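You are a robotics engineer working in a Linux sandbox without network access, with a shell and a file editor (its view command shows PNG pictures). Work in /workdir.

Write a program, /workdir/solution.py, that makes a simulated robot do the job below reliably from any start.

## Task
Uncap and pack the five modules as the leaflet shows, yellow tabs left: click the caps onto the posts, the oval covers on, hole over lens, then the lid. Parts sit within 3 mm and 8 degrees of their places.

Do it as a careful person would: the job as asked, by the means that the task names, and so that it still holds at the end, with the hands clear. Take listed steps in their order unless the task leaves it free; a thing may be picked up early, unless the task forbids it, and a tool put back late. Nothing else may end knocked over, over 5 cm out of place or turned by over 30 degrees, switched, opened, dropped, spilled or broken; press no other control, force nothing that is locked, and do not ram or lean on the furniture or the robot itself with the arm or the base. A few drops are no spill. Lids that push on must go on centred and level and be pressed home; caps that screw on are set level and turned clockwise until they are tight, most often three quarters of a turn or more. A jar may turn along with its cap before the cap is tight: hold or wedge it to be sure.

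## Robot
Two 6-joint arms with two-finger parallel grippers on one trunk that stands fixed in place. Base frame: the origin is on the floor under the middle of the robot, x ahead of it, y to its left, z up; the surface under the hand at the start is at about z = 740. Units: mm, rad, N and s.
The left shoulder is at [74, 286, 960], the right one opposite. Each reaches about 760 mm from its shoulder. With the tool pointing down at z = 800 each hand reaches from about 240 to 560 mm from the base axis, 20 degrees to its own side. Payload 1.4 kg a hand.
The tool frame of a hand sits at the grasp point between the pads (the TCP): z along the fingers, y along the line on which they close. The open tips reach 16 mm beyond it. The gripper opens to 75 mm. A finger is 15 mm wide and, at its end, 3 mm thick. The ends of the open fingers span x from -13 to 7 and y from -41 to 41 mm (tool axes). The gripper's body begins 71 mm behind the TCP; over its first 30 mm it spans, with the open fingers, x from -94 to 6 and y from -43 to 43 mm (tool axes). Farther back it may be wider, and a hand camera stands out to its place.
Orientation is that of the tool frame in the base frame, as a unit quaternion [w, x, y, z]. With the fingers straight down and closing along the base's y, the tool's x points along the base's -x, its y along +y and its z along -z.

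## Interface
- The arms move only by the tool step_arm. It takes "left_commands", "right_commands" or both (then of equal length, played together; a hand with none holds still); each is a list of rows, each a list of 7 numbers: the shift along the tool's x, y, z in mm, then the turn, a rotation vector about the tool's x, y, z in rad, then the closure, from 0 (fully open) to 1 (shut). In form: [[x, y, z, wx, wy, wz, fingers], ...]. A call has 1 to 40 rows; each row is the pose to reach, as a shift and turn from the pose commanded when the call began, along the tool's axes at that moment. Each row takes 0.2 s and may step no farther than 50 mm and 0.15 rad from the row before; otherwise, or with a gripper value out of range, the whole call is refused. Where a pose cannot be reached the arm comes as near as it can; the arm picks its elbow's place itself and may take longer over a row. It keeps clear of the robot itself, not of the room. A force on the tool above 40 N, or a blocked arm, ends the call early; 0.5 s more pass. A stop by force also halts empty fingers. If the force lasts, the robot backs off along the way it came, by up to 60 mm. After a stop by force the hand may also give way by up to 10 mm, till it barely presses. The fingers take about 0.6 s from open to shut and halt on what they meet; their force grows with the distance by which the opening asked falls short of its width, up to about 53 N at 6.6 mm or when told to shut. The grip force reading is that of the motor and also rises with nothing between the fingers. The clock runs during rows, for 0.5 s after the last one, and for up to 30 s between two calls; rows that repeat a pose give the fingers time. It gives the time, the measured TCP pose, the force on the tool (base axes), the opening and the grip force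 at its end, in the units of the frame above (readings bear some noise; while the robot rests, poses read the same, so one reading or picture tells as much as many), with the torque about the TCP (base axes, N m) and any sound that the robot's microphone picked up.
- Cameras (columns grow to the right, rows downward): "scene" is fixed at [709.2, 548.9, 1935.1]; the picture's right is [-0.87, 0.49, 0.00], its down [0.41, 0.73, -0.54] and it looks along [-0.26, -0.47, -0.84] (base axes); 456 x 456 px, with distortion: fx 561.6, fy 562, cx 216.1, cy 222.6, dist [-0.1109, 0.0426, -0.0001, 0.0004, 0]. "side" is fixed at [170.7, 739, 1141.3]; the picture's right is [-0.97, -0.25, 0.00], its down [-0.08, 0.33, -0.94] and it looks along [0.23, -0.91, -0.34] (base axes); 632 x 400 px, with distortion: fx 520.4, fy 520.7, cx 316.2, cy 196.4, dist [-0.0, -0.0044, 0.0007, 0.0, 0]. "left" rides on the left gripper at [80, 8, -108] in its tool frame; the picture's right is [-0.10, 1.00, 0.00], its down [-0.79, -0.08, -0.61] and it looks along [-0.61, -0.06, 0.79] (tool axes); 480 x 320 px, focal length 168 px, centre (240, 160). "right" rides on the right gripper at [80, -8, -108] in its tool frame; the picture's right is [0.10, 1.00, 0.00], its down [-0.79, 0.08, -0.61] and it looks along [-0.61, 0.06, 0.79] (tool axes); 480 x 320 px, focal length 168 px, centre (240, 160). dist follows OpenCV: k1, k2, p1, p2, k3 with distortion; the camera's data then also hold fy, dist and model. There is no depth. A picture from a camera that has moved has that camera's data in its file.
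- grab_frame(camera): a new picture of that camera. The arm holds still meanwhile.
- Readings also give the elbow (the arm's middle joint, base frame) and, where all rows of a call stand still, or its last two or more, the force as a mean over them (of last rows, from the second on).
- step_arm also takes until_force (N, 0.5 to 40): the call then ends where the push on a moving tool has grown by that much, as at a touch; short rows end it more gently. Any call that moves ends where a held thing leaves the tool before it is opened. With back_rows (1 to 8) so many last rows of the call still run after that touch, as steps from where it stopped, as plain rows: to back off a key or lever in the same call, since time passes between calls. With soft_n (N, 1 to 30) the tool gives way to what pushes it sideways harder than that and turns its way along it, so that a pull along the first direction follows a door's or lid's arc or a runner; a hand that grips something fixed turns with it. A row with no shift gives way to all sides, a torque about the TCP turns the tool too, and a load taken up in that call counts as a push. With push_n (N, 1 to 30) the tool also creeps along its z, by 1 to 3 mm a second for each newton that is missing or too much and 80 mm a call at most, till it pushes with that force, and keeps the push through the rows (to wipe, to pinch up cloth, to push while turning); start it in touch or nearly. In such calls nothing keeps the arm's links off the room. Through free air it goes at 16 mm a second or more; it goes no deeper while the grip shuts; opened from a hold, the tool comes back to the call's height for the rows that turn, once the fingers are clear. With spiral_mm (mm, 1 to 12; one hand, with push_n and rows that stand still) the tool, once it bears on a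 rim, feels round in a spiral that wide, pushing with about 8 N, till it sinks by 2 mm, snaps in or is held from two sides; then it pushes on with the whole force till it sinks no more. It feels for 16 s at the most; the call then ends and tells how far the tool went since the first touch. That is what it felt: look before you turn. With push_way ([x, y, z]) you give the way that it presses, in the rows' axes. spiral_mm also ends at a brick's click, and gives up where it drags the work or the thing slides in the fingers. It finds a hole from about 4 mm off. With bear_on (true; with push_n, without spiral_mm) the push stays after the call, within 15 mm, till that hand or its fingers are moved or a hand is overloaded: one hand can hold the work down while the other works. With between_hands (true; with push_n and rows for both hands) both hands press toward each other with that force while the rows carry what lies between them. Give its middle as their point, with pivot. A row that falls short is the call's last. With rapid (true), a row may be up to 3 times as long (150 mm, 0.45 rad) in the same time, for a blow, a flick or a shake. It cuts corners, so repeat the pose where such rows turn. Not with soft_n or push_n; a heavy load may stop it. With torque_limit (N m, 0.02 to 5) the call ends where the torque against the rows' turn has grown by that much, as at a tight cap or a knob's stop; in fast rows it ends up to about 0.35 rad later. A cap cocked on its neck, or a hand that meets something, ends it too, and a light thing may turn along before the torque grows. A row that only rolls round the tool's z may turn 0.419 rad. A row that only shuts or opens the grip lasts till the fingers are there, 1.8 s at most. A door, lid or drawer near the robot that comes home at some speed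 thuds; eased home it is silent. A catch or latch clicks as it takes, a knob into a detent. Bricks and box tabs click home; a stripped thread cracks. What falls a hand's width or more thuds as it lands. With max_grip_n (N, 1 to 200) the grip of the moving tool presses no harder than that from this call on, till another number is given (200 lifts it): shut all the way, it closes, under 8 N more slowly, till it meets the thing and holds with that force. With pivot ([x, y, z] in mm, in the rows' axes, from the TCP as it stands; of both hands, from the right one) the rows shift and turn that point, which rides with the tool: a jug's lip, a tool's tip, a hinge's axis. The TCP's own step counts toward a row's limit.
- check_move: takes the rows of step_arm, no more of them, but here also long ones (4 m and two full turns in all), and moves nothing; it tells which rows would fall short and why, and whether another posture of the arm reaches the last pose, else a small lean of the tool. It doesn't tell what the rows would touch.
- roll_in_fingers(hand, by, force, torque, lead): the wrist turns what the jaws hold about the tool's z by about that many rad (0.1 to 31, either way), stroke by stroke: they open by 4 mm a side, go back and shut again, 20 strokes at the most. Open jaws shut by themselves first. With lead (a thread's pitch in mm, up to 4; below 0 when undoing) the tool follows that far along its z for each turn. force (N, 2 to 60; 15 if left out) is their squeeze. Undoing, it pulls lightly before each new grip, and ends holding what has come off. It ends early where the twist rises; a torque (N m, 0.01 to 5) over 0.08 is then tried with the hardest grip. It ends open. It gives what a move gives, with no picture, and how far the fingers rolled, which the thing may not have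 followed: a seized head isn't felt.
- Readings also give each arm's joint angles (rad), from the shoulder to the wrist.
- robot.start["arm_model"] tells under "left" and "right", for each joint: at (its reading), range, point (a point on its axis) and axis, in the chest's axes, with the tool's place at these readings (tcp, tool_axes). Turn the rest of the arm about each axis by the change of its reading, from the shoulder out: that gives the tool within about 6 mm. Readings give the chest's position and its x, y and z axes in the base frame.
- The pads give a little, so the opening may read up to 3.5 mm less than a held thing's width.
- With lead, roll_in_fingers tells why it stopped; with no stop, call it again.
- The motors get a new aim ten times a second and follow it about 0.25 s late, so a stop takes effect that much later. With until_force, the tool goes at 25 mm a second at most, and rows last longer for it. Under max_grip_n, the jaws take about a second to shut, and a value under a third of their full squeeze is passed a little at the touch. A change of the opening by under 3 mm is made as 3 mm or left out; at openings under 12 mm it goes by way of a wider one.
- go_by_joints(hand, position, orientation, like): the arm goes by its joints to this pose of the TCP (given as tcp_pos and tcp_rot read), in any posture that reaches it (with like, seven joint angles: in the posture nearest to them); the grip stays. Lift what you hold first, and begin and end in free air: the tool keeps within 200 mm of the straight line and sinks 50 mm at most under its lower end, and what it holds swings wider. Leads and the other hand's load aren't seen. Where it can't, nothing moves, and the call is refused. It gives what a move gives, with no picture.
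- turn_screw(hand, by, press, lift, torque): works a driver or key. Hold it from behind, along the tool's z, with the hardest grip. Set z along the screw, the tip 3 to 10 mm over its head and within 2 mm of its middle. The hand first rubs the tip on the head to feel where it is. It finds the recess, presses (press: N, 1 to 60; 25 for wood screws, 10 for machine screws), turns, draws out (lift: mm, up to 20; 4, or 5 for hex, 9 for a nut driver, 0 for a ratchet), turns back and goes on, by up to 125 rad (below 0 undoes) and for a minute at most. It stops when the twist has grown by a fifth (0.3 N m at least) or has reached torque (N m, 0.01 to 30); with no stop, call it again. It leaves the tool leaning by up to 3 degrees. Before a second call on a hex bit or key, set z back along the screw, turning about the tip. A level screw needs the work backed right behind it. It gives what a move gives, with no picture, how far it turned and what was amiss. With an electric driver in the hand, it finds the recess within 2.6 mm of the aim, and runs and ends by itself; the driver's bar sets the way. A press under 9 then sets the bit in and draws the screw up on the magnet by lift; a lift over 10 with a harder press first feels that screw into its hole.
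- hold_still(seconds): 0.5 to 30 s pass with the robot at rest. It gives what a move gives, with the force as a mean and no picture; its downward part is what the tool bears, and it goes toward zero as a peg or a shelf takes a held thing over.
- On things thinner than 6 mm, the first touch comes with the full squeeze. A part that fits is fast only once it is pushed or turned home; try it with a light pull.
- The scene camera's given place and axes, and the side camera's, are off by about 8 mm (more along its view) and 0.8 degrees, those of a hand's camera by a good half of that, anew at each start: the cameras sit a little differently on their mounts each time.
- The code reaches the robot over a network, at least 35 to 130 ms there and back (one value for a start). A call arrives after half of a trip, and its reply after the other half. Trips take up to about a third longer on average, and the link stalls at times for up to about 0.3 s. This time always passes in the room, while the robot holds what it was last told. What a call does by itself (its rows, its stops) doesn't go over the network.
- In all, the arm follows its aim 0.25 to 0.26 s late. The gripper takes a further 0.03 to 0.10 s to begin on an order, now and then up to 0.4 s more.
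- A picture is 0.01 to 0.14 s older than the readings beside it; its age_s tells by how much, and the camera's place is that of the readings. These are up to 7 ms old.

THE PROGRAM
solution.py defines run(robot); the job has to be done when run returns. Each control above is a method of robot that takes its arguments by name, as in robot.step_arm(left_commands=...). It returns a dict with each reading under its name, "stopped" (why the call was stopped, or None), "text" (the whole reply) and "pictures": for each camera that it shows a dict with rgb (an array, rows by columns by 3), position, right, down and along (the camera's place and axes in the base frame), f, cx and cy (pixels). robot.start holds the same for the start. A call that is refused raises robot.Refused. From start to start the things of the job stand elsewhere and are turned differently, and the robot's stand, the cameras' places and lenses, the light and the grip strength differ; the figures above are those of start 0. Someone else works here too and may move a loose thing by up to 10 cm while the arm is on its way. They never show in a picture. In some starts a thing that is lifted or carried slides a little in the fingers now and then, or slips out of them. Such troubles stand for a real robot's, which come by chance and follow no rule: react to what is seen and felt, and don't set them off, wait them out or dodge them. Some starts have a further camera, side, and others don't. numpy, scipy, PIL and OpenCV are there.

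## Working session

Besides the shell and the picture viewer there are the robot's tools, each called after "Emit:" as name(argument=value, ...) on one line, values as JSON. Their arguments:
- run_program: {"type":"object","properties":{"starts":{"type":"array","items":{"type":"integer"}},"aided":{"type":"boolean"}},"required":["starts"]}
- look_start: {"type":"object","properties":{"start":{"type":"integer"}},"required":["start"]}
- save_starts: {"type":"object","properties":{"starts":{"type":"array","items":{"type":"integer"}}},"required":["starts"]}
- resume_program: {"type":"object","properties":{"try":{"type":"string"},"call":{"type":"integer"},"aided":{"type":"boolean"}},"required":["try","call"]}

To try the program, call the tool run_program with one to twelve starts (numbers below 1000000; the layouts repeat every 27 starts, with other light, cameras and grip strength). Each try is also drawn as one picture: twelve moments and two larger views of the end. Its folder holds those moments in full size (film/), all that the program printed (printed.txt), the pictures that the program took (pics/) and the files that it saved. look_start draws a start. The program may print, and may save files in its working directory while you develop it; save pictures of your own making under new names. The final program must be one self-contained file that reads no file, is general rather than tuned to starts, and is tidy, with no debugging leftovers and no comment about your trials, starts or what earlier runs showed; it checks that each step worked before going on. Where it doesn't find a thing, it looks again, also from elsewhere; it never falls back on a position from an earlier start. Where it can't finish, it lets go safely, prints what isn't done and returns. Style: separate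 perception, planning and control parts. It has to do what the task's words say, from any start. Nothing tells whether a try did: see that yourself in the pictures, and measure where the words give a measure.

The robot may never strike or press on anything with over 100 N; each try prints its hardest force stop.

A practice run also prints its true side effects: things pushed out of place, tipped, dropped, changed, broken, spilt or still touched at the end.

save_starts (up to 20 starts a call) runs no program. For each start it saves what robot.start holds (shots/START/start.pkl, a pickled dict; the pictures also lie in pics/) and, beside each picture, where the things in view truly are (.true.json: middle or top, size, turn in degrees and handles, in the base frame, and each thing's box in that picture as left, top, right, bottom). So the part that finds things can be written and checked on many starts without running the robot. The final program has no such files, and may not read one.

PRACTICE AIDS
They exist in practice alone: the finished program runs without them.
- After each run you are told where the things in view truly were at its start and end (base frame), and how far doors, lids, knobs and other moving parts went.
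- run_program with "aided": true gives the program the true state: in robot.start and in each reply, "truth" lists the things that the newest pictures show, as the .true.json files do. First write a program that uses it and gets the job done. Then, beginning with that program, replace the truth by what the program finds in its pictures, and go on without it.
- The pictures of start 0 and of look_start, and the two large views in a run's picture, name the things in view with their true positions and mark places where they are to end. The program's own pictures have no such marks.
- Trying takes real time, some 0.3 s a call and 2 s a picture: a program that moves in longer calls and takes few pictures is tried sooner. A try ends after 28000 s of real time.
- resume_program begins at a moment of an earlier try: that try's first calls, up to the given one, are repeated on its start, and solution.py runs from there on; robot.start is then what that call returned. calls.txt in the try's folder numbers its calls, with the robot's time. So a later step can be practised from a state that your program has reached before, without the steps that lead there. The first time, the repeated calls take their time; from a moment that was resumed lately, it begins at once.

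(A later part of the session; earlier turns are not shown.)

```bash
cd /workdir; cat src/g_skills.py
```

```text
# ======================================================================================
# Control: looking, taking, handing over and pressing home
# ======================================================================================

class Hands:
    """What the two arms can do with the things of the scene."""

    CALIBRATION_VIEWS = [(0, 15, 290, 18), (35, 25, 240, 15), (-35, 25, 240, 15), (0, 35, 210, 12), (0, 5, 230, 30),
                         (50, 5, 220, 22), (-50, 10, 220, 22), (0, 20, 200, 16)]    # turn, lean, distance, off centre

    def __init__(self, robot):
        self.link, self.calibration = Link(robot), Calibration()
        self.left, self.right = self.arms = [Arm(self.link, side, self.calibration) for side in ("left", "right")]
        self.scene = Scene()
        self.planner = Planner(self.scene, self.arms)
        self.met = {}       # the postures in which the hands last met

    # ---- getting about

    def travel(self, arm, goal, rest=3):
        reply = arm.follow(self.planner.route(arm, goal), rest)
        self.carry_along()
        if reply["stopped"] or np.linalg.norm((arm.tool - goal)[:3, 3]) > 15:
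            raise Trouble(f"the {arm.side} hand did not get through: {reply['stopped']}")

    def move(self, arm, goal, speed=60.0, rest=3):
        reply = arm.move(goal, speed, rest)
        self.carry_along()
        if reply["stopped"]:
            raise Trouble(f"the {arm.side} hand was stopped: {reply['stopped']}")
        return reply

    def view(self, arm, target, distance, turn=0.0, lean=0.0, off=16 * DEG):
        """Take the hand to where its camera sees the target; false if that cannot be done."""
        tool = self.planner.view(arm, target, distance, turn, lean, off)
        with contextlib.suppress(Trouble):
            if tool is not None:
                self.travel(arm, tool)
                return True
        return False

    def stand_by(self, arm):
        station = arm.station(-0.5, 300, 900)
        if np.linalg.norm((arm.tool - station)[:3, 3]) > 30:
            self.travel(arm, station, 0)

    def carry_along(self):
        for arm in self.arms:
            if arm.load:
                arm.load.pose = arm.tool @ arm.load_pose

    # ---- looking

    def look(self, arm, at_other=False):
        """A shot from the hand's camera; the plate, if it is in view, corrects the arm's pose."""
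        self.carry_along()
        shot, other = arm.look(), self.planner.other(arm).hulls()
        shape, hulls = self.scene.landmark()
        clear = shot.masked(hulls + other)
        if np.linalg.norm(shot.eye - apply(self.scene.plate, [-40, 0, 0])) < 300 and clear.share_seen(shape, self.scene.plate) > 0.4:
            fit = fit_shape(clear, shape, self.scene.plate, [4, 4, 4, 0.02, 0.02, 0.02], reaches=(6, 4, 2.5, 1.5))
            before = arm.tool  # DEV
            if fit.share > 0.6 and fit.matched > 50:
                arm.learn_from_plate(shot, fit)
                self.carry_along()
            dbg('    plate', fit.matched, '%.2f' % fit.share, (arm.tool - before)[:3, 3])  # DEV
        return shot if at_other else shot.masked(other)

    def calibrate(self, arm):
        """Learn the arm's errors from views of the plate; gives the shots that showed it."""
        shots = []
        for turn, lean, distance, off in self.CALIBRATION_VIEWS:
            if self.view(arm, apply(self.scene.plate, [-35, 0, 8]), distance, turn * DEG, lean * DEG, off * DEG):
                shot = arm.look().masked(self.planner.other(arm).hulls())
                fit = search_plate(shot, BARE_PLATE, self.scene.plate)
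                if fit.share > 0.6 and arm.learn_from_plate(shot, fit) < Calibration.OUTLIER:
                    self.scene.plate = self.calibration.plate()
                    shots.append(shot)
                dbg('  cal', arm.side, fit.matched, '%.2f' % fit.share, len(shots))  # DEV
        return shots

    def sight(self, arm, thing, reach):
        """Look at a loose thing and bring its pose up to date."""
        shot = self.look(arm).masked(self.scene.clutter(thing), 1)
        if not thing.refine(shot, reach):
            raise Lost(thing, "is not where it was")
        thing.find_front(shot)
        show(self, 'sight', thing)  # DEV

    def recognise(self, arm, thing):
        """Take a first close look at a thing, which may lie otherwise, or be something else, than it seemed."""
        shot = self.look(arm).masked(self.scene.clutter(thing), 1)
        thing.doubt(LOOSE)
        if len(thing.kinds) > 1 or thing.kind in (COVER, OVERTURNED_COVER):
            found = self.scene.identify([shot], thing.pose, thing.kinds, 12)
            if found is None:
                raise Lost(thing, "is not where it was")
            agree = np.sign(found.pose[:3, 0] @ thing.pose[:3, 0])
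            front = found.front + agree * thing.front * (found.kind is thing.kind)
            thing.kind, thing.pose, thing.front = found.kind, found.pose, front
        if not thing.refine(shot, 12, span(24 * DEG, 8 * DEG) if thing.kind.period else [0]):
            raise Lost(thing, "is not where it was")
        thing.find_front(shot)
        show(self, 'recognise', thing)  # DEV

    def inspect(self, arm, things):
        """Look at things in their seats from aslant; gives those that do not show there."""
        places = np.array([thing.place for thing in things])
        distance = 230 if any(thing.kind.long for thing in things) else 150 + np.ptp(places, axis=0).max() / 4
        target, missing = places.mean(0) + 10 * UP, list(things)
        for turn, lean in ((0, 28), (25, 18)):
            if missing and self.view(arm, target, distance, self.planner.square_on(arm, target) + turn * DEG, lean * DEG):
                shot = self.look(arm)
                for thing in list(missing):
                    thing.doubt(SEATED * ([1, 1, 0.1, 0.2, 0.2, 0.01] if thing.kind is MODULE else 1))
                    seen = thing.refine(shot, 2, span(12 * DEG, 6 * DEG) if thing.kind is COVER else [0])
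                    if seen and (thing.kind not in FRONT_EVIDENCE or FRONT_EVIDENCE[thing.kind](shot, thing.pose) > -0.05):
                        missing.remove(thing)
                    show(self, 'inspect %s %s' % (seen, thing not in missing), thing)  # DEV
        return missing

    def feel_load(self, arm):
        thing = arm.load
        if thing and arm.width < 2 * min(thing.kind.waist[:2]) - 5:
            arm.load = None
            raise Lost(thing, "slipped out of the fingers")

    def check_load(self, arm, fresh=False):
        """See that the load is still in the fingers, and how it sits there."""
        self.feel_load(arm)
        thing, kind, turns = arm.load, arm.load.kind, [0.0]
        if fresh and kind is MODULE and arm.width < 2 * kind.waist[0] + 1:
            arm.load_pose = inverse(kind.squared(inverse(arm.load_pose)))
            arm.load_pose[1, 3] = 0.0
        elif fresh and kind.oval and abs(kind.askew(inverse(arm.load_pose))) < 60 * DEG:
            turns = np.linspace(0, kind.askew(inverse(arm.load_pose)), 9)
        shot = self.look(arm)
        spread = [0.8, 0.2, 0.8, 0.01, 0.03, 0.03] if fresh else [0.15, 0.15, 0.15, 0.005, 0.02, 0.015]
        spin, sinking = np.kron(np.eye(2), arm.load_pose[:3, :3]), np.r_[thing.pose[2, :3], 0, 0, 0]
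        before = thing.pose
        for reach, wider in ((1.0 if len(turns) > 1 else 0.0, 1), (7.0, 4)):
            thing.doubt((spin.T @ np.diag(np.square(spread)) @ spin + 0.7 * np.outer(sinking, sinking)) * wider ** 2)
            if thing.refine(shot, reach, turns, enough=0.5 if kind is LID else 0.6):
                arm.load_pose = inverse(arm.tool) @ thing.pose
                dbg('    in hand', wider, inverse(arm.tool)[:3, :3] @ (thing.pose - before)[:3, 3], pose_step(inverse(before) @ thing.pose)[3:] / DEG, 'askew %.1f' % (kind.askew(inverse(arm.load_pose)) / DEG))  # DEV
                show(self, 'held', thing)  # DEV
                return
        raise Trouble(f"the {kind.name} has shifted in the fingers")

    # ---- taking and letting go

    def close_on(self, arm, thing, squeeze):
        width, opening = thing.kind.width(inverse(thing.pose) @ arm.tool), arm.width
        arm.set_width(0, max_grip_n=squeeze)
        dbg('    closed', arm.width, 'expected %.1f' % width)  # DEV
        if not 2 * min(thing.kind.waist[:2]) - 5 < arm.width < width + 3:
            arm.set_width(opening)
            raise Trouble(f"the fingers did not close on the {thing.kind.name}")
        arm.load, arm.load_pose = thing, inverse(arm.tool) @ thing.pose
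        arm.load_pose[1, 3] = 0.0

    def let_go(self, arm, gap=4.0):
        self.carry_along()
        arm.set_width(arm.width + 1 + 2 * gap)
        arm.load = None

    def approach(self, thing, plan_for):
        """Bring a hand close over the thing, as the plan has it, which is made anew if the thing lies otherwise."""
        for _ in range(4):
            plan, kind, before = plan_for(thing), thing.kind, thing.pose
            if plan.arm is None:
                raise Trouble(f"no hand can get at the {kind.name}")
            arm, grip = plan.arm, plan.grasp.grips
            dbg('  plan', kind.name, arm.side, 'cost %.1f' % plan.cost, 'final', plan.final, 'lean %.0f' % (180 - tilt_of(grip) / DEG), 'askew %.0f' % (kind.askew(grip) / DEG), 'open %.1f' % plan.grasp.openings, None if plan.goal is None else plan.goal[:3, 3])  # DEV
            self.stand_by(self.planner.other(arm))
            arm.closure = 1 - plan.grasp.openings / Arm.OPEN
            self.travel(arm, self.planner.side_view(arm, thing.level @ grip))
            self.recognise(arm, thing)
            if thing.kind is not kind:
                raise Trouble(f"what seemed a {kind.name} is a {thing.kind.name}")
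            if self.unmoved(before, thing.pose):
                clear = max(kind.height - apply(grip, TIP_CORNER)[2], 0)
                for height in (clear + 18, clear + 5):
                    self.move(arm, raised(thing.level @ grip, height))
                    self.sight(arm, thing, 3)
                if self.unmoved(before, thing.pose, 1.6):
                    return plan
        raise Trouble(f"the {thing.kind.name} does not show clearly")

    @staticmethod
    def unmoved(before, after, leeway=1.0):
        change = pose_step(inverse(before) @ after)
        return np.linalg.norm(change[:2]) < 5 * leeway and abs(change[5]) < 10 * DEG * leeway

    def take(self, thing, plan_for):
        """Pick a thing up; gives the arm that has it."""
        if thing.kind.long and self.planner.lift(thing).cost > 6:
            self.shove(thing)
        plan = self.approach(thing, plan_for)
        arm, goal = plan.arm, thing.level @ plan.grasp.grips
        self.move(arm, goal, 30)
        arm.settle(goal, 0.7, 3)
        dbg('    settled', (arm.tool - goal)[:3, 3])  # DEV
        self.close_on(arm, thing, thing.kind.squeeze)
        self.move(arm, raised(arm.tool, 22), 50)
        self.check_load(arm, fresh=True)
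        return arm

    def shove(self, thing):
        """Push a long thing that cannot be gripped where it lies to a better place."""
        plan = self.approach(thing, self.planner.shove)
        arm, shift = plan.arm, (plan.goal - thing.pose)[:3, 3] * [1, 1, 0]
        start = thing.level @ plan.grasp.grips
        self.move(arm, start, 25)
        self.move(arm, shifted(start, shift * (1 + 7 / np.linalg.norm(shift))), 35)
        self.move(arm, shifted(arm.tool, 45 * UP - 0.2 * shift))
        thing.pose = shifted(thing.pose, shift)
        self.recognise(arm, thing)

    # ---- setting down

    def push(self, arm, force, point, shares=(0.3, 0.55, 0.8, 1.0)):
        """Push harder and harder; true if something clicked."""
        base, lead, last, clicks = arm.aim_q, arm.force_lead(force, point), 0.0, self.link.clicks
        for share in shares:
            reply = arm.send(arm.spaced([base + s * lead for s in ((last + share) / 2, share, share, share)]))
            last = share
            dbg('    push %.0f' % (share * np.linalg.norm(force)), arm.force, arm.tool[:3, 3], arm.width)  # DEV
            if self.link.clicks > clicks or reply["stopped"]:
                break
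        return self.link.clicks > clicks

    def relax(self, arm):
        arm.send(arm.spaced([arm.q] * 2))
        self.carry_along()

    def holding(self, arm, goal, height=0.0):
        """The tool's pose with the load this high over its goal."""
        return raised(goal @ inverse(arm.load_pose), height)

    def set_down(self, arm, goal):
        thing = arm.load
        self.travel(arm, self.holding(arm, goal, 14))
        self.feel_load(arm)
        self.look(arm)
        self.move(arm, self.holding(arm, goal, -3), 20)
        self.relax(arm)
        self.let_go(arm)
        thing.pose = flat_pose(*thing.place[:2], goal[2, 3], yaw_of(thing.pose))
        self.move(arm, raised(arm.tool, 40))
        self.recognise(arm, thing)

    def find_foot(self, arm, spot):
        """Stand the load on a known floor for a moment: one camera cannot tell how deep in the fingers it sits."""
        thing = arm.load
        self.travel(arm, self.holding(arm, spot, 12))
        self.check_load(arm)
        self.move(arm, self.holding(arm, spot, -6), 15)
        shot = self.look(arm)
        ray = thing.place - shot.eye
        error = ray * (spot[2, 3] - thing.place[2]) / ray[2]
        dbg('    foot', error, 'tips %.1f' % (hand_points(arm.tool, arm.width)[:, 2].min() - spot[2, 3]), arm.force)  # DEV
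        if np.linalg.norm(error) < 6:
            arm.load_pose = inverse(arm.tool) @ shifted(thing.pose, error)
        self.move(arm, raised(arm.tool, 26), 40, 0)

    def line_up(self, arm, goal, height):
        """Bring the load to this height over its goal, looking at it on the way down."""
        here = arm.load.place - goal[:3, 3]
        if np.linalg.norm(here[:2]) < 80 and here[2] > height and abs(yaw_of(inverse(goal) @ arm.load.pose)) < 0.2:
            self.move(arm, self.holding(arm, goal, height + 8))
        else:
            self.travel(arm, self.holding(arm, goal, height + 14))
        self.check_load(arm)
        self.move(arm, self.holding(arm, goal, height + 2), 30)
        self.check_load(arm)
        arm.settle(self.holding(arm, goal, height), 0.6, 4)
        self.carry_along()
        checkpoint(self, arm=arm.side, goal=goal)  # DEV
        show(self, 'lined', arm.load, arm)  # DEV

    def work_in(self, arm, goal, entry):
        """Feel gently for the way onto a seat that leaves little play."""
        mouth = raised(goal, entry)
        for aside in ([0, 0], [0, 0], [1.2, 0], [-1.2, 0], [0, 1.2], [0, -1.2]):
            for _ in range(3):
                self.check_load(arm)
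                if arm.aim_dip(arm.load_pose[:3, 3], apply(mouth, [*aside, 0])):
                    break
            self.carry_along()
            for depth in (arm.load.place[2] - mouth[2, 3] + 3, 3):
                arm.dip(arm.load_pose[:3, 3], depth)
                self.check_load(arm)
                dbg('    dipped', aside, pose_step(inverse(mouth) @ arm.load.pose) / [1, 1, 1, DEG, DEG, DEG], arm.force)  # DEV
                if arm.load.place[2] < mouth[2, 3] - 1.5:
                    return
            self.move(arm, raised(arm.tool, 4), 20)
        raise Trouble(f"the {arm.load.kind.name} finds no way onto its seat")

    def press_home(self, thing, force, along=0.0):
        """Press on the top of a thing with the shut finger tips; true if it clicked."""
        before, thing.pose = thing.pose, thing.pose @ pose([along, 0, 0])
        plan, top, thing.pose = self.planner.press(thing), thing.level, before
        if plan.arm is None:
            raise Trouble(f"no hand can press the {thing.kind.name} home")
        arm, clicks = plan.arm, self.link.clicks
        if self.planner.other(arm).load is None:
            self.stand_by(self.planner.other(arm))
        arm.closure = 1.0
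        self.travel(arm, raised(top @ plan.grasp.grips, 14))
        self.look(arm)
        self.move(arm, top @ plan.grasp.grips, 20)
        self.push(arm, -force * UP, apply(top, thing.kind.height * UP))
        self.relax(arm)
        self.move(arm, raised(arm.tool, 25), 60, 0)
        return self.link.clicks > clicks

    # ---- from hand to hand

    def join(self, holder, kind, shape, squeeze):
        """Let the other hand take hold of the holder's load from the far side, where it shows this shape."""
        thing, taker = holder.load, self.planner.other(holder)
        place, grasp = self.planner.meeting(holder, Grasps.facing(kind, inverse(holder.load_pose)))
        side = -np.sign(grasp.grips[2, 2])
        dbg('  meeting', place[:3, 3], place[:3, 2])  # DEV
        self.travel(holder, place @ inverse(holder.load_pose))
        self.check_load(holder)
        seen = Thing(kind, thing.pose)
        seen.doubt([4, 4, 3, 0.01, 0.01, 0.2])

        def waiting(behind):
            return seen.pose @ pose(behind * side * UP) @ grasp.grips

        def see(reach, turns=(0.0,)):
            before = seen.pose
            if not seen.refine(self.look(taker, True), reach, turns, shape):
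                raise Trouble(f"the {taker.side} hand does not see the {thing.kind.name} in the other")
            grasp.grips = flat_pose(0, 0, 0, -yaw_of(inverse(before) @ seen.pose)) @ grasp.grips
            dbg('    taker sees', pose_step(inverse(thing.pose) @ seen.pose) / [1, 1, 1, DEG, DEG, DEG], np.sqrt(np.diag(seen.covariance))[:3])  # DEV

        taker.closure = 1 - grasp.openings / Arm.OPEN
        self.travel(taker, waiting(45))
        with self.backing_off(taker):
            see(12, np.arange(0, np.pi, 10 * DEG) if shape is CONTACTS else [0.0])
            face = 0.0 if side < 0 else kind.height
            overlap = (side * (face - apply(grasp.grips, [TIP_CORNER, TIP_CORNER * [-1, 1, 1]])[:, 2])).max()
            self.move(taker, waiting(overlap + 10))
            see(3)

            in_holder = inverse(holder.tool) @ seen.pose
            taker.set_width(12)
            self.move(taker, waiting(overlap - 7), 20)
            gap = side * (inverse(holder.tool @ in_holder) @ taker.tool - grasp.grips)[2, 3] - overlap
            dbg('    touch: gap %.1f' % gap, 'holder moved', (holder.tool @ in_holder - seen.pose)[:3, 3], taker.force, holder.force)  # DEV
            in_holder = in_holder @ pose(side * gap * UP)
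            seen.pose = holder.tool @ in_holder
            self.move(taker, waiting(overlap + 8), 40, 0)
            taker.set_width(grasp.openings)

            seen.pose = holder.tool @ in_holder
            seen.doubt([2, 2, 0.3, 0.005, 0.005, 0.03])
            see(3)
            self.move(taker, waiting(0), 25)
            taker.settle(waiting(0), 1.0, 3)
            self.feel_load(holder)
            self.close_on(taker, seen, squeeze)
        return seen

    @contextlib.contextmanager
    def backing_off(self, arm):
        """If anything goes wrong near the other hand, this one draws back the way it came."""
        try:
            yield
        except Trouble:
            self.draw_back(arm, -arm.tool[:3, 2])
            raise

    def draw_back(self, arm, way, distance=45.0):
        self.move(arm, shifted(arm.tool, distance * way), 50, 0)

    def pull_apart(self, holder, taker):
        """Draw the holder's part off the taker's, along the axis of the latter."""
        axis, before = taker.load.pose[:3, 2], holder.tool - taker.tool
        popped = self.push(holder, 20 * axis, holder.load.place)
        if not popped and (holder.tool - taker.tool - before)[:3, 3] @ axis < 12:
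            self.relax(holder)
            self.let_go(taker, 8)
            self.draw_back(taker, -axis)
            raise Trouble("the cap does not come off")
        self.draw_back(holder, axis)

    def hand_back(self, giver):
        """Pass a module that is held from below to the other hand, in the postures in which they met."""
        module, taker = giver.load, self.planner.other(giver)
        give, take = (arm.tool_at(*self.met[arm.side]) for arm in (giver, taker))
        place = give @ giver.load_pose
        axis = place[:3, 2]
        take = place @ self.planner.square_grip(taker, MODULE, place, inverse(place) @ take)
        taker.closure = 1 - 36 / Arm.OPEN
        self.travel(taker, shifted(take, 60 * axis))
        self.move(giver, give, 120)
        giver.settle(give, 0.7, 3)
        self.feel_load(giver)
        with self.backing_off(taker):
            self.move(taker, shifted(take, 20 * axis), 50)
            before = module.pose
            module.find_front(self.look(taker, True))
            giver.load_pose = giver.load_pose @ inverse(before) @ module.pose
            self.move(taker, take, 25)
            taker.settle(take, 0.7, 3)
            self.carry_along()
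            self.close_on(taker, module, MODULE.squeeze)
        self.let_go(giver, 8)
        self.draw_back(giver, -axis)
        self.stand_by(giver)
        self.check_load(taker, fresh=True)
        return taker
```

```bash
cd /workdir; cat src/h_job.py src/f_arm.py
```

```text
# ======================================================================================
# The job
# ======================================================================================

class Job(Hands):
    """The steps of the leaflet, one after the other, each tried again if it goes wrong."""

    STEPS = {BLISTER: "the blister in its nest", CAP: "caps on the posts", MODULE: "modules in the pockets",
             COVER: "covers on the modules", LID: "the lid on the blister"}
    SOURCES = {CAP: (CAP, CAPPED), COVER: (COVER, OVERTURNED_COVER)}
    ENTRY = {CAP: 7.0, BLISTER: 6.0, MODULE: 11.0, COVER: 7.75, LID: 18.0}      # how far each goes into or over its seat
    PUSH = {CAP: 26.0, BLISTER: 5.0, MODULE: 4.0, COVER: 26.0, LID: 8.0}
    SURVEY = {"left": [(300, 180), (300, 400), (470, 400), (470, 180)],
              "right": [(250, -50), (230, -250), (230, -420), (400, -450), (400, -250), (580, -400), (580, -150)]}
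    PATIENCE = 10       # the mishaps that are put up with in one step of the leaflet

    def __init__(self, robot):
        super().__init__(robot)
        self.uncapped, self.surveys, self.survey_due = 0, 0, True

    # ---- getting to know the bench

    def prepare(self):
        """Find the plate, and learn the errors of cameras and arms."""
        pictures, shots = dict(self.link.reading["pictures"]), []
        for attempt in range(4):
            for arm in self.arms:
                mount, share = find_mount(pictures[arm.side], arm.read_pose)
                arm.mount = mount if share > 0.6 or arm.mount is None else arm.mount
                dbg('  mount %.2f' % share)  # DEV
            self.scene.plate = guess_plate([Shot(picture) for picture in pictures.values()])
            if self.scene.plate is not None:
                self.calibration.start_over(self.scene.plate)
                shots = []
                for arm in (self.right, self.left):
                    self.stand_by(self.planner.other(arm))
                    shots.append(self.calibrate(arm))
                if min(map(len, shots)) >= 3:
                    self.calibration.fix_plate()
                    self.scene.find_leaflet(sum(shots, [])[::3])
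                    return
            for arm in self.arms:
                self.travel(arm, arm.station(0.25 * attempt - 0.2, 270, 930))
            pictures = {camera: self.link.picture(camera) for camera in pictures}
        self.scene.plate = None
        raise Trouble("the plate with the posts is not to be found")

    def survey(self):
        """Look over the whole bench, each time from other places, for what is missing."""
        scene, shots = self.scene, []
        aside = 50 * bool(self.surveys) * np.array([np.cos(2.4 * self.surveys), np.sin(2.4 * self.surveys)])
        for arm in self.arms:
            self.stand_by(self.planner.other(arm))
            arm.closure = 0.0
            for target in self.SURVEY[arm.side]:
                if self.view(arm, np.array([*(target + aside), TABLE_Z]), 270 - 30 * (self.surveys % 2)):
                    shots.append(self.look(arm))
        self.surveys, self.survey_due = self.surveys + 1, False
        if len(scene.trays) < len(TRAY_SIZES):
            scene.find_trays(shots)
        scene.confirm(shots)
        for kind in (BLISTER, LID):
            if not scene.count(kind):
                scene.find_long(shots, kind)
        scene.find_small(shots, {CAPPED: 5 - self.uncapped - scene.count(CAPPED), CAP: self.uncapped - scene.count(CAP),
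                                 MODULE: self.uncapped - scene.count(MODULE), COVER: 5 - scene.count(COVER, OVERTURNED_COVER)})
        for thing in scene.things: show(self, 'survey', thing) if thing.seat is None else 0  # DEV

    # ---- seats

    def free_seats(self, kind):
        seats = [seat for seat in range(1 if kind.long else 5) if not self.scene.seated(kind, seat)]
        return [seat for seat in seats if kind is not COVER or self.scene.seated(MODULE, seat)]

    def best_seat(self, thing):
        """The free seat that is easiest to fill with this thing."""
        takings, seats = self.planner.takings(thing), self.free_seats(thing.kind)
        costs = [min(self.planner.direct(thing, self.scene.seat_pose(thing.kind, seat), takings).cost, 9) for seat in seats]
        return seats[int(np.argmin(costs))]

    def bring(self, thing):
        """Take the thing and carry it to a seat, or to a free spot from where that is easier."""
        seat = self.best_seat(thing)
        if thing.kind is COVER:
            self.check_seats(self.right, [self.scene.seated(MODULE, seat)])
        self.deliver(self.take(thing, lambda thing: self.planner.carry(thing, self.scene.seat_pose(thing.kind, seat))), seat)

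    def deliver(self, arm, seat):
        thing = arm.load
        plan = self.planner.carry(thing, self.scene.seat_pose(thing.kind, seat))
        dbg('  deliver', thing.kind.name, seat, 'cost %.1f' % plan.cost, plan.final)  # DEV
        if plan.final:
            self.seat(arm, seat, plan.goal)
        else:
            self.set_down(arm, self.planner.parking(arm) if plan.goal is None else plan.goal)

    def seat(self, arm, seat, goal):
        """Put the load into its seat, press it home and see that it is there."""
        thing, kind, clicks = arm.load, arm.load.kind, self.link.clicks
        spot = self.planner.touch_spot(arm, goal) if kind is COVER else None
        if spot is not None:
            self.find_foot(arm, spot)
        self.line_up(arm, goal, self.ENTRY[kind] + 2.5)
        if kind is COVER:
            self.work_in(arm, goal, self.ENTRY[kind])
        self.move(arm, self.holding(arm, goal, -1), 12)
        dbg('    lowered', pose_step(inverse(goal) @ thing.pose)[:3], arm.force)  # DEV
        if self.link.clicks == clicks:
            self.push(arm, -self.PUSH[kind] * UP, thing.place, (0.3, 0.55, 0.8, 1.0) if self.PUSH[kind] > 5 else (0.5, 1.0))
        self.relax(arm)
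        self.let_go(arm)
        thing.pose, thing.seat = self.scene.seat_pose(kind, seat), seat
        self.move(arm, raised(arm.tool, 25), 60, 0)
        thing.home = self.link.clicks > clicks
        checkpoint(self, arm=arm.side)  # DEV
        self.check_seats(arm, [thing])

    def check_seats(self, arm, things):
        """See that the things are in their seats; one that has clicked home is, even if it shows poorly."""
        if self.planner.other(arm).load is None:
            self.stand_by(self.planner.other(arm))
        for thing in self.inspect(arm, things):
            if not thing.home:
                raise Lost(thing, "is not in its seat")

    # ---- the steps

    def uncap(self, capped):
        """Pull the cap off between the hands, click it onto a post, and put the bare module by."""
        scene = self.scene
        holder = self.take(capped, self.planner.lift)
        taker = self.planner.other(holder)
        module = self.join(holder, MODULE, CONTACTS, 40)
        self.met = {arm.side: (arm.q, arm.slack) for arm in self.arms}
        self.pull_apart(holder, taker)
        cap = Thing(CAP, capped.pose)
        holder.load, holder.load_pose = cap, holder.load_pose @ pose(CAP_ON_MODULE * UP)
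        scene.forget(capped)
        scene.things += [cap, module]
        self.uncapped += 1
        self.move(taker, shifted(taker.tool, [-20, 170 * taker.chain.mirror, 0]), 150, 0)
        self.check_load(holder, fresh=True)
        self.deliver(holder, self.best_seat(cap))
        self.put_by(self.hand_back(taker))

    def put_by(self, arm):
        """Set a bare module down where it is handy for the pocket that will be its own."""
        seat = self.free_seats(MODULE)[len(self.scene.loose(MODULE)) - 1]
        plan = self.planner.relay(arm.load, self.scene.seat_pose(MODULE, seat), self.planner.takings(arm.load))
        self.set_down(arm, self.planner.parking(arm) if plan.goal is None else plan.goal)

    def turn_over(self, overturned):
        """Pass a cover that lies upside down to the other hand, which sets it down the right way up."""
        giver = self.take(overturned, self.planner.lift)
        overturned.kind, giver.load_pose = COVER, giver.load_pose @ COVER_FLIP
        try:
            cover = self.join(giver, COVER, COVER_RING, 30)
        finally:
            overturned.kind, giver.load_pose = OVERTURNED_COVER, giver.load_pose @ COVER_FLIP
        self.scene.forget(overturned)
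        self.scene.things.append(cover)
        self.let_go(giver, 8)
        self.draw_back(giver, -cover.pose[:3, 2])
        self.stand_by(giver)
        taker = self.planner.other(giver)
        self.set_down(taker, self.planner.parking(taker))

    def advance(self, kind):
        """Do one piece of work toward filling the seats of this kind."""
        things = self.scene.loose(*self.SOURCES.get(kind, (kind,)))
        if self.survey_due:
            return self.survey()
        if not things:
            self.survey_due = True
            raise Trouble(f"no {kind.name} is in sight")
        thing = min(things, key=lambda thing: (thing.failures, thing.kind is not kind, self.planner.lift(thing).cost))
        inside = [other for other in self.scene.loose(*SMALL_KINDS) if kind is BLISTER and other.lies_in(thing)]
        try:
            if inside:
                arm = self.take(inside[0], self.planner.lift)
                self.set_down(arm, self.planner.parking(arm))
            else:
                {CAPPED: self.uncap, OVERTURNED_COVER: self.turn_over}.get(thing.kind, self.bring)(thing)
        except Trouble:
            thing.failures += 1
            raise

    def recover(self, trouble):
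        """Get both hands free again, with what they hold set down."""
        for _ in range(5):
            dbg('TROUBLE', trouble); checkpoint(self)  # DEV
            if isinstance(trouble, Lost):
                self.scene.forget(trouble.thing)
                self.survey_due = True
            try:
                for arm in self.arms:
                    self.feel_load(arm)
                for arm in sorted(self.arms, key=lambda arm: arm.from_below):
                    if arm.from_below:
                        self.put_by(self.hand_back(arm))
                    elif arm.load:
                        self.set_down(arm, self.planner.parking(arm))
                return
            except Trouble as another:
                trouble = another
        raise trouble

    def fill(self, kind):
        """Carry out one step of the leaflet, as far as it can be done."""
        mishaps = 0
        for _ in range(40):
            if not self.free_seats(kind) or mishaps > self.PATIENCE:
                break
            try:
                self.advance(kind)
                checkpoint(self)  # DEV
            except Trouble as trouble:
                mishaps += 1
                self.recover(trouble)

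    def undone(self):
        counts = {kind: sum(thing.kind is kind and thing.seat is not None for thing in self.scene.things) for kind in self.STEPS}
        return [text if kind.long else f"{5 - counts[kind]} {text}" for kind, text in self.STEPS.items()
                if counts[kind] < (1 if kind.long else 5)]

    def work(self):
        for kind in self.STEPS:
            if kind is LID and len(self.undone()) > 1:
                break
            self.fill(kind)
            if kind is BLISTER and self.free_seats(kind):
                break


# ======================================================================================
# Control: the arms, their calibration and their friction
# ======================================================================================

class Calibration:
    """A Kalman filter for the plate's pose and for what parts an arm's readings from the truth."""

    OFFSET, SAG, PLAY, FLANGE, DRIFT, BASE = (slice(6 * k, 6 * k + 6) for k in range(6))
    MEAN = 1e-3 * np.array([[0, 0, 0, 0, 0, 0], [0, 7, 3, 25, 45, 0], [3.2, 1.6, 0.4, 1.4, 1.7, 1.4],
                            [0, 0, 500, 0, -2, -1], [0, 0, 0, 0, 0, 0], [0, 0, 0, 0, -14, 0]]).ravel()
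    SPREAD = 1e-3 * np.array([[12, 20, 20, 70, 60, 60], [0.1, 4, 3, 8, 14, 0.1], [0.6, 0.5, 0.3, 0.3, 0.4, 0.3],
                              [500, 400, 600, 3, 3, 3], [0.8, 0.8, 1.0, 1.7, 1.7, 1.2], [4e3, 4e3, 3e3, 2, 3, 0.1]]).ravel()
    OUTLIER = 14.0

    def __init__(self):
        self.start_over(np.eye(4))

    def part(self, side):
        first = 3 + len(self.MEAN) * (side == "right")
        return slice(first, first + len(self.MEAN))

    def plate(self, state=None):
        state = self.state if state is None else state
        zero = np.zeros(state.shape[:-1])
        return pose(np.stack([state[..., 0], state[..., 1], zero + TABLE_Z], -1),
                    rotation(np.stack([zero, zero, state[..., 2]], -1)))

    def start_over(self, plate):
        self.state = np.r_[plate[:2, 3], yaw_of(plate), self.MEAN, self.MEAN]
        self.covariance = np.diag(np.r_[30, 30, 0.03, self.SPREAD, self.SPREAD] ** 2)

    def fix_plate(self):
        """Take the plate's pose as exact from now on."""
        self.covariance = self.covariance - self.covariance[:, :3] @ np.linalg.solve(self.covariance[:3, :3], self.covariance[:3])
        self.covariance[:3], self.covariance[:, :3] = 0.0, 0.0

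    def forget_drift(self, side, distance):
        """What was learnt of one spot fades as the hand leaves it."""
        keep = np.exp(-distance / 120.0)
        index = np.arange(len(self.state))[self.part(side)][self.DRIFT]
        self.state[index] *= keep
        self.covariance[index] *= keep
        self.covariance[:, index] *= keep
        self.covariance[index, index] += (1 - keep ** 2) * self.SPREAD[self.DRIFT] ** 2

    def update(self, predict, seen, information):
        """Take in a relative pose that was seen; predict gives that pose for an array of states."""
        noise = np.linalg.inv(information + np.diag([1e-4] * 3 + [1.0] * 3))
        noise += np.diag([0.08, 0.08, 0.08, 4e-4, 4e-4, 4e-4]) ** 2
        steps = np.sqrt(np.abs(np.diag(self.covariance))) * 1e-2 + 1e-7
        state = self.state
        for _ in range(3):
            errors = pose_step(inverse(seen) @ predict(np.vstack([state, state + np.diag(steps)])))
            jacobian = ((errors[1:] - errors[0]) / steps[:, None]).T
            surprise = errors[0] + jacobian @ (self.state - state)
            doubt = np.linalg.inv(jacobian @ self.covariance @ jacobian.T + noise)
            gain = self.covariance @ jacobian.T @ doubt
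            state = self.state - gain @ surprise
        distance = np.sqrt(surprise @ doubt @ surprise)
        if distance < self.OUTLIER:
            self.state = state
            self.covariance = self.covariance - gain @ jacobian @ self.covariance
            self.covariance = (self.covariance + self.covariance.T) / 2
        return distance


class Link:
    """The calls to the robot, with the newest readings."""

    def __init__(self, robot):
        self.robot, self.reading, self.arms = robot, robot.start, []
        self.clicks = 0

    def call(self, name, **arguments):
        try:
            reply = getattr(self.robot, name)(**arguments)
        except self.robot.Refused as refusal:
            raise Trouble(f"the robot refused {name}: {refusal}") from None
        self.clicks += any(sound in str(reply.get("heard")) for sound in ("snap", "click", "pop"))
        if "left_tcp_pos" in reply:
            self.reading = reply
            for arm in self.arms:
                arm.read(reply)
        return reply

    def picture(self, camera):
        return self.call("grab_frame", camera=camera)["pictures"][camera]


class Arm:
    """One arm, moved by true poses of its tool: it makes up for friction, play and offsets."""

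    OPEN = 75.0
    MIDDLE = np.array([0.0, 0.45, 1.6, 1.09, np.pi / 2, 0.0])
    STIFFNESS = np.array([80e3, 80e3, 80e3, 10e3, 10e3, 10e3])      # N mm per rad
    LAG = {1: np.array([7, 23, 13, 22, 17, 10]) * 1e-3, -1: np.array([7, 28, 18, 22, 17, 14]) * 1e-3}   # by sense of turning
    SCATTER = np.array([1.5, 2, 2, 5, 4, 4]) * 1e-3                 # by how much a joint misses its mark

    def __init__(self, link, side, calibration):
        self.link, self.side, self.calibration = link, side, calibration
        self.chain = Chain(link.reading, side)
        self.q, self.slack = self.chain.home.copy(), np.zeros(6)
        self.lag = dict(self.LAG)
        self.closure, self.mount = 0.0, None
        self.load, self.load_pose = None, None
        self.read(link.reading)
        self.aim_q = self.q.copy()
        link.arms.append(self)

    # ---- where the arm is

    def read(self, reply):
        w, x, y, z = reply[self.side + "_tcp_rot"]
        self.read_pose = pose(reply[self.side + "_tcp_pos"], Rotation.from_quat([x, y, z, w]).as_matrix())
        q = np.array(reply[self.side + "_joint angles"])[Chain.JOINTS]
        tool, jacobian = self.chain.jacobian(q)
        shift = jacobian[:3]
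        q = q + shift.T @ np.linalg.solve(shift @ shift.T + 4e4 * np.eye(3), self.read_pose[:3, 3] - tool[:3, 3])
        self.take_up_slack(q)
        self.width = reply[self.side + "_gripper_width"]
        self.force = np.array(reply[self.side + "_force"])

    def take_up_slack(self, q):
        play = np.maximum(self.parameters()[Calibration.PLAY], 2e-4)
        self.slack = np.clip(self.slack + (q - self.q) / play, -1, 1)
        self.q = q

    def parameters(self, state=None):
        return (self.calibration.state if state is None else state)[..., self.calibration.part(self.side)]

    def joint_error(self, q, slack, parameters):
        tool, points, axes = self.chain.frames(q)
        lever = apply(tool, np.array([[-44.0, 0.0, -130.0]])) - points
        load = -np.cross(axes, lever)[..., 2] / 300
        return (parameters[..., Calibration.OFFSET] + parameters[..., Calibration.DRIFT]
                + parameters[..., Calibration.SAG] * load - parameters[..., Calibration.PLAY] * slack)

    def tool_at(self, q, slack, state=None):
        parameters = self.parameters(state)
        tool = self.chain.forward(q + self.joint_error(q, slack, parameters))
        return self.footing(parameters) @ tool @ step_pose(parameters[..., Calibration.FLANGE])

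    def footing(self, parameters):
        """How the arm's foot has to stand, given that the TCP reads nearly true in the middle posture."""
        true = self.chain.forward(self.MIDDLE + self.joint_error(self.MIDDLE, 0.0, parameters))
        return pose(self.chain.forward(self.MIDDLE)[:3, 3]) @ step_pose(parameters[..., Calibration.BASE]) @ pose(-true[..., :3, 3])

    @property
    def tool(self):
        return self.tool_at(self.q, self.slack)

    @property
    def from_below(self):
        return self.load is not None and self.load_pose[2, 2] > 0 and self.load.kind is MODULE

    def joints_for(self, goal):
        """The readings at which the tool truly is at the goal, without play, and the miss."""
        parameters = self.parameters()
        goal = inverse(self.footing(parameters)) @ goal @ inverse(step_pose(parameters[Calibration.FLANGE]))
        q, miss = self.chain.solve(goal)
        return q - self.joint_error(q, 0.0, parameters), miss

    def rough_joints(self, goals):
        parameters = self.parameters()
        q, short = self.chain.posture(inverse(self.footing(parameters)) @ goals)
        return q - parameters[Calibration.OFFSET], short

    def station(self, first_joint, radius, height):
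        """A tool pose with the fingers down, straight ahead of the first joint at this angle."""
        bearing = -self.chain.mirror * first_joint
        return pose([*(self.chain.base[:2] + radius * np.array([np.cos(bearing), np.sin(bearing)])), height], tool_axes(bearing))

    def force_lead(self, force, point):
        """How far the joints' commands have to be ahead to push with this force at this point."""
        tool, points, axes = self.chain.frames(self.q)
        return np.cross(axes, apply(tool @ inverse(self.tool), point) - points) @ force / self.STIFFNESS

    def hulls(self):
        """Convex bodies that hold the whole arm."""
        hand = gripper_hulls(self.width) + [box_corners((-90, -45, -215), (5, 45, -100)), box_corners((0, -22, -134), (104, 22, -102))]
        joints, cube = self.chain.frames(self.q)[1], box_corners((-45,) * 3, (45,) * 3)
        return [apply(self.tool, hull) for hull in hand] + [np.vstack([a + cube, b + cube]) for a, b in zip(joints[:4], joints[1:5])]

    def look(self):
        shot = Shot(self.link.picture(self.side), self.tool @ self.mount)
        return shot.masked([apply(self.tool, hull) for hull in gripper_hulls(self.width)])

    def learn_from_plate(self, shot, fit):
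        def predict(states):
            return inverse(self.tool_at(self.q, self.slack, states) @ self.mount) @ self.calibration.plate(states)

        distance = self.calibration.update(predict, inverse(shot.camera) @ fit.pose, fit.information)
        shot.camera = self.tool @ self.mount
        return distance

    # ---- moving

    def rows(self, aims):
        steps = pose_step(inverse(self.chain.forward(self.aim_q)) @ self.chain.forward(aims))
        return [[*map(float, step), float(self.closure)] for step in steps]

    def send(self, aims, **options):
        """Command these joint angles, a row each."""
        aims = np.clip(np.atleast_2d(aims), self.chain.low + 0.002, self.chain.high - 0.002)
        before = self.tool
        for first in range(0, len(aims), 16):
            part = aims[first:first + 16] if len(aims) - first > 22 else aims[first:]
            reply = self.link.call("step_arm", **{self.side + "_commands": self.rows(part)}, **options)
            self.aim_q = part[-1]
            if "out of reach" in reply["text"]:
                reply = {**reply, "stopped": reply["stopped"] or "out of reach"}
            if reply["stopped"]:
                self.regain_command()
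            if reply["stopped"] or len(part) != 16:
                break
        self.calibration.forget_drift(self.side, np.linalg.norm((self.tool - before)[:3] @ [100, 0, 0, 1]))
        return reply

    def regain_command(self):
        """After a stop it is unknown what the joints are told: give them a whole pose, here or near by."""
        self.aim_q = self.q.copy()
        for shift in ([0, 0, 0], [10, 0, 10], [25, 0, 25], [50, 0, 50]):
            frame = shifted(self.chain.forward(self.q), shift)
            x, y, z, w = Rotation.from_matrix(frame[:3, :3]).as_quat()
            with contextlib.suppress(Trouble):
                self.link.call("go_by_joints", hand=self.side, position=frame[:3, 3].tolist(), orientation=[w, x, y, z])
                self.aim_q = self.chain.solve(frame)[0]
                break

    def lead(self, direction):
        """How far the command has to be ahead of each joint to move it."""
        return np.where(direction > 0, self.lag[1], -self.lag[-1]) * np.abs(direction)

    def follow(self, path, rest=2, **options):
        """Move through postures given without play, leading each joint by its friction."""
        play = self.parameters()[Calibration.PLAY]
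        here, ahead, slack, aims = self.q - play * self.slack, self.aim_q - self.q, self.slack, []
        for q in path:
            moving = np.abs(q - here) > 0.0012
            direction = np.sign(q - here) * moving
            here, slack = np.where(moving, q, here), np.where(moving, direction, slack)
            ahead = np.where(moving, self.lead(direction), np.clip(ahead, -0.7 * self.lag[-1], 0.7 * self.lag[1]))
            aims.append(here + play * slack + ahead)
        reply = self.send(self.spaced(aims + aims[-1:] * rest), **options)
        self.slack = np.where(np.abs(path - path[-1]).max(0) > 0.02, slack, self.slack)
        return reply

    def spaced(self, aims):
        """The same way with rows added where a step would be too long."""
        result, last = [], self.aim_q
        for aim in aims:
            step = pose_step(inverse(self.chain.forward(last)) @ self.chain.forward(aim))
            count = int(max(np.linalg.norm(step[:3]) / 44, np.linalg.norm(step[3:]) / 0.135, np.abs(aim - last).max() / 0.135)) + 1
            result += [last + (aim - last) * (k + 1) / count for k in range(count)]
            last = aim
        return np.array(result)

    def move(self, goal, speed=150.0, rest=2, **options):
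        """Take the tool along a straight line, easing in at the end."""
        step = pose_step(inverse(self.tool) @ goal)
        seconds = max(np.linalg.norm(step[:3]) / speed, np.linalg.norm(step[3:]) / 0.5)
        count = int(np.ceil(1.3 * seconds / 0.2))
        share = 1 - (1 - np.arange(1, count + 1) / count) ** 1.4
        frames = between(self.tool, goal, share)
        return self.follow(self.joints_for(frames)[0], rest, **options)

    def swing(self, q, rest=2):
        """Go to a posture along a straight line in joint space."""
        count = int(np.abs(q - self.q).max() / 0.1) + 1
        return self.follow(self.q + (q - self.q) * (np.arange(1, count + 1) / count)[:, None], rest)

    def settle(self, goal, tolerance=0.4, tries=6):
        """Nudge the joints until the tool is at the goal; gives the distance that is left."""
        subsets = grid(*[[0, 1]] * 6)
        weight = np.array([1, 1, 0.7, 30, 30, 30])
        for _ in range(tries):
            tool = self.tool
            error = weight * np.r_[goal[:3, 3] - tool[:3, 3], rotation_vector(goal[:3, :3] @ tool[:3, :3].T)]
            if np.linalg.norm(error) < tolerance:
                break
            columns = (weight[:, None] * self.chain.jacobian(self.q)[1]) * subsets[:, None, :]
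            rows = np.swapaxes(columns, 1, 2)
            changes = np.linalg.solve(rows @ columns + 25.0 * np.eye(6), (rows @ error)[..., None])
            left = ((columns @ changes)[..., 0] - error) ** 2
            jitter = (columns * self.SCATTER * 0.6) ** 2
            cost = left.sum(1) + jitter.sum((1, 2))
            change = changes[1 + cost[1:].argmin(), :, 0]
            self.nudge(change)
        return np.linalg.norm((goal - self.tool)[:3, 3])

    def nudge(self, change, learn=True):
        direction = np.sign(change)
        play = self.parameters()[Calibration.PLAY]
        before, ahead = self.q, self.aim_q - self.q
        travel = change + play * (direction - self.slack) * (direction != 0)
        needed = np.abs(self.lead(direction))
        lead = np.where(direction != 0, direction * np.clip(direction * ahead, needed, 1.4 * needed),
                        np.clip(ahead, -0.7 * self.lag[-1], 0.7 * self.lag[1]))
        self.send(self.spaced([before + travel + lead] * 2))
        moved = learn & ((self.q - before) * direction > 0.001)
        for sense in (1, -1):
            felt = np.clip(sense * (self.aim_q - self.q), 0.5 * self.LAG[sense], 1.5 * self.LAG[sense])
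            self.lag[sense] = self.lag[sense] + 0.3 * (moved & (direction == sense)) * (felt - self.lag[sense])

    def sweep(self, point):
        """How a point that rides with the tool moves with each of the first three joints."""
        _, points, axes = self.chain.frames(self.q)
        return np.cross(axes, apply(self.chain.forward(self.q), point) - points)[:3].T

    def aim_dip(self, point, target, gap=2.0, tolerance=0.35, tries=6):
        """Nudge the arm until a dip takes this point of the tool to the target; true if it was so already."""
        for attempt in range(tries):
            sweep = self.sweep(point)
            down = sweep[:, 1] / -sweep[2, 1]
            away = target - apply(self.tool, point)
            if np.linalg.norm(away + away[2] * down) < tolerance * (1.5 if attempt == 0 else 1) and abs(away[2] + gap) < 1.2:
                return attempt == 0
            change = np.linalg.solve(sweep, away - gap * down)
            worth = np.abs(change) * np.linalg.norm(sweep, axis=0) > [0.2, 1.0, 0.2]
            self.nudge(np.r_[change * worth, 0, 0, 0])
        return False

    def dip(self, point, depth):
        """Lower the tool by the second joint alone, so that the friction of the others cannot lead it astray."""
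        self.nudge(np.eye(6)[1] * depth / -self.sweep(point)[2, 1], learn=False)

    def set_width(self, width, **options):
        self.closure = float(np.clip(1 - width / self.OPEN, 0, 1))
        return self.send([self.aim_q] * 2, **options)
```

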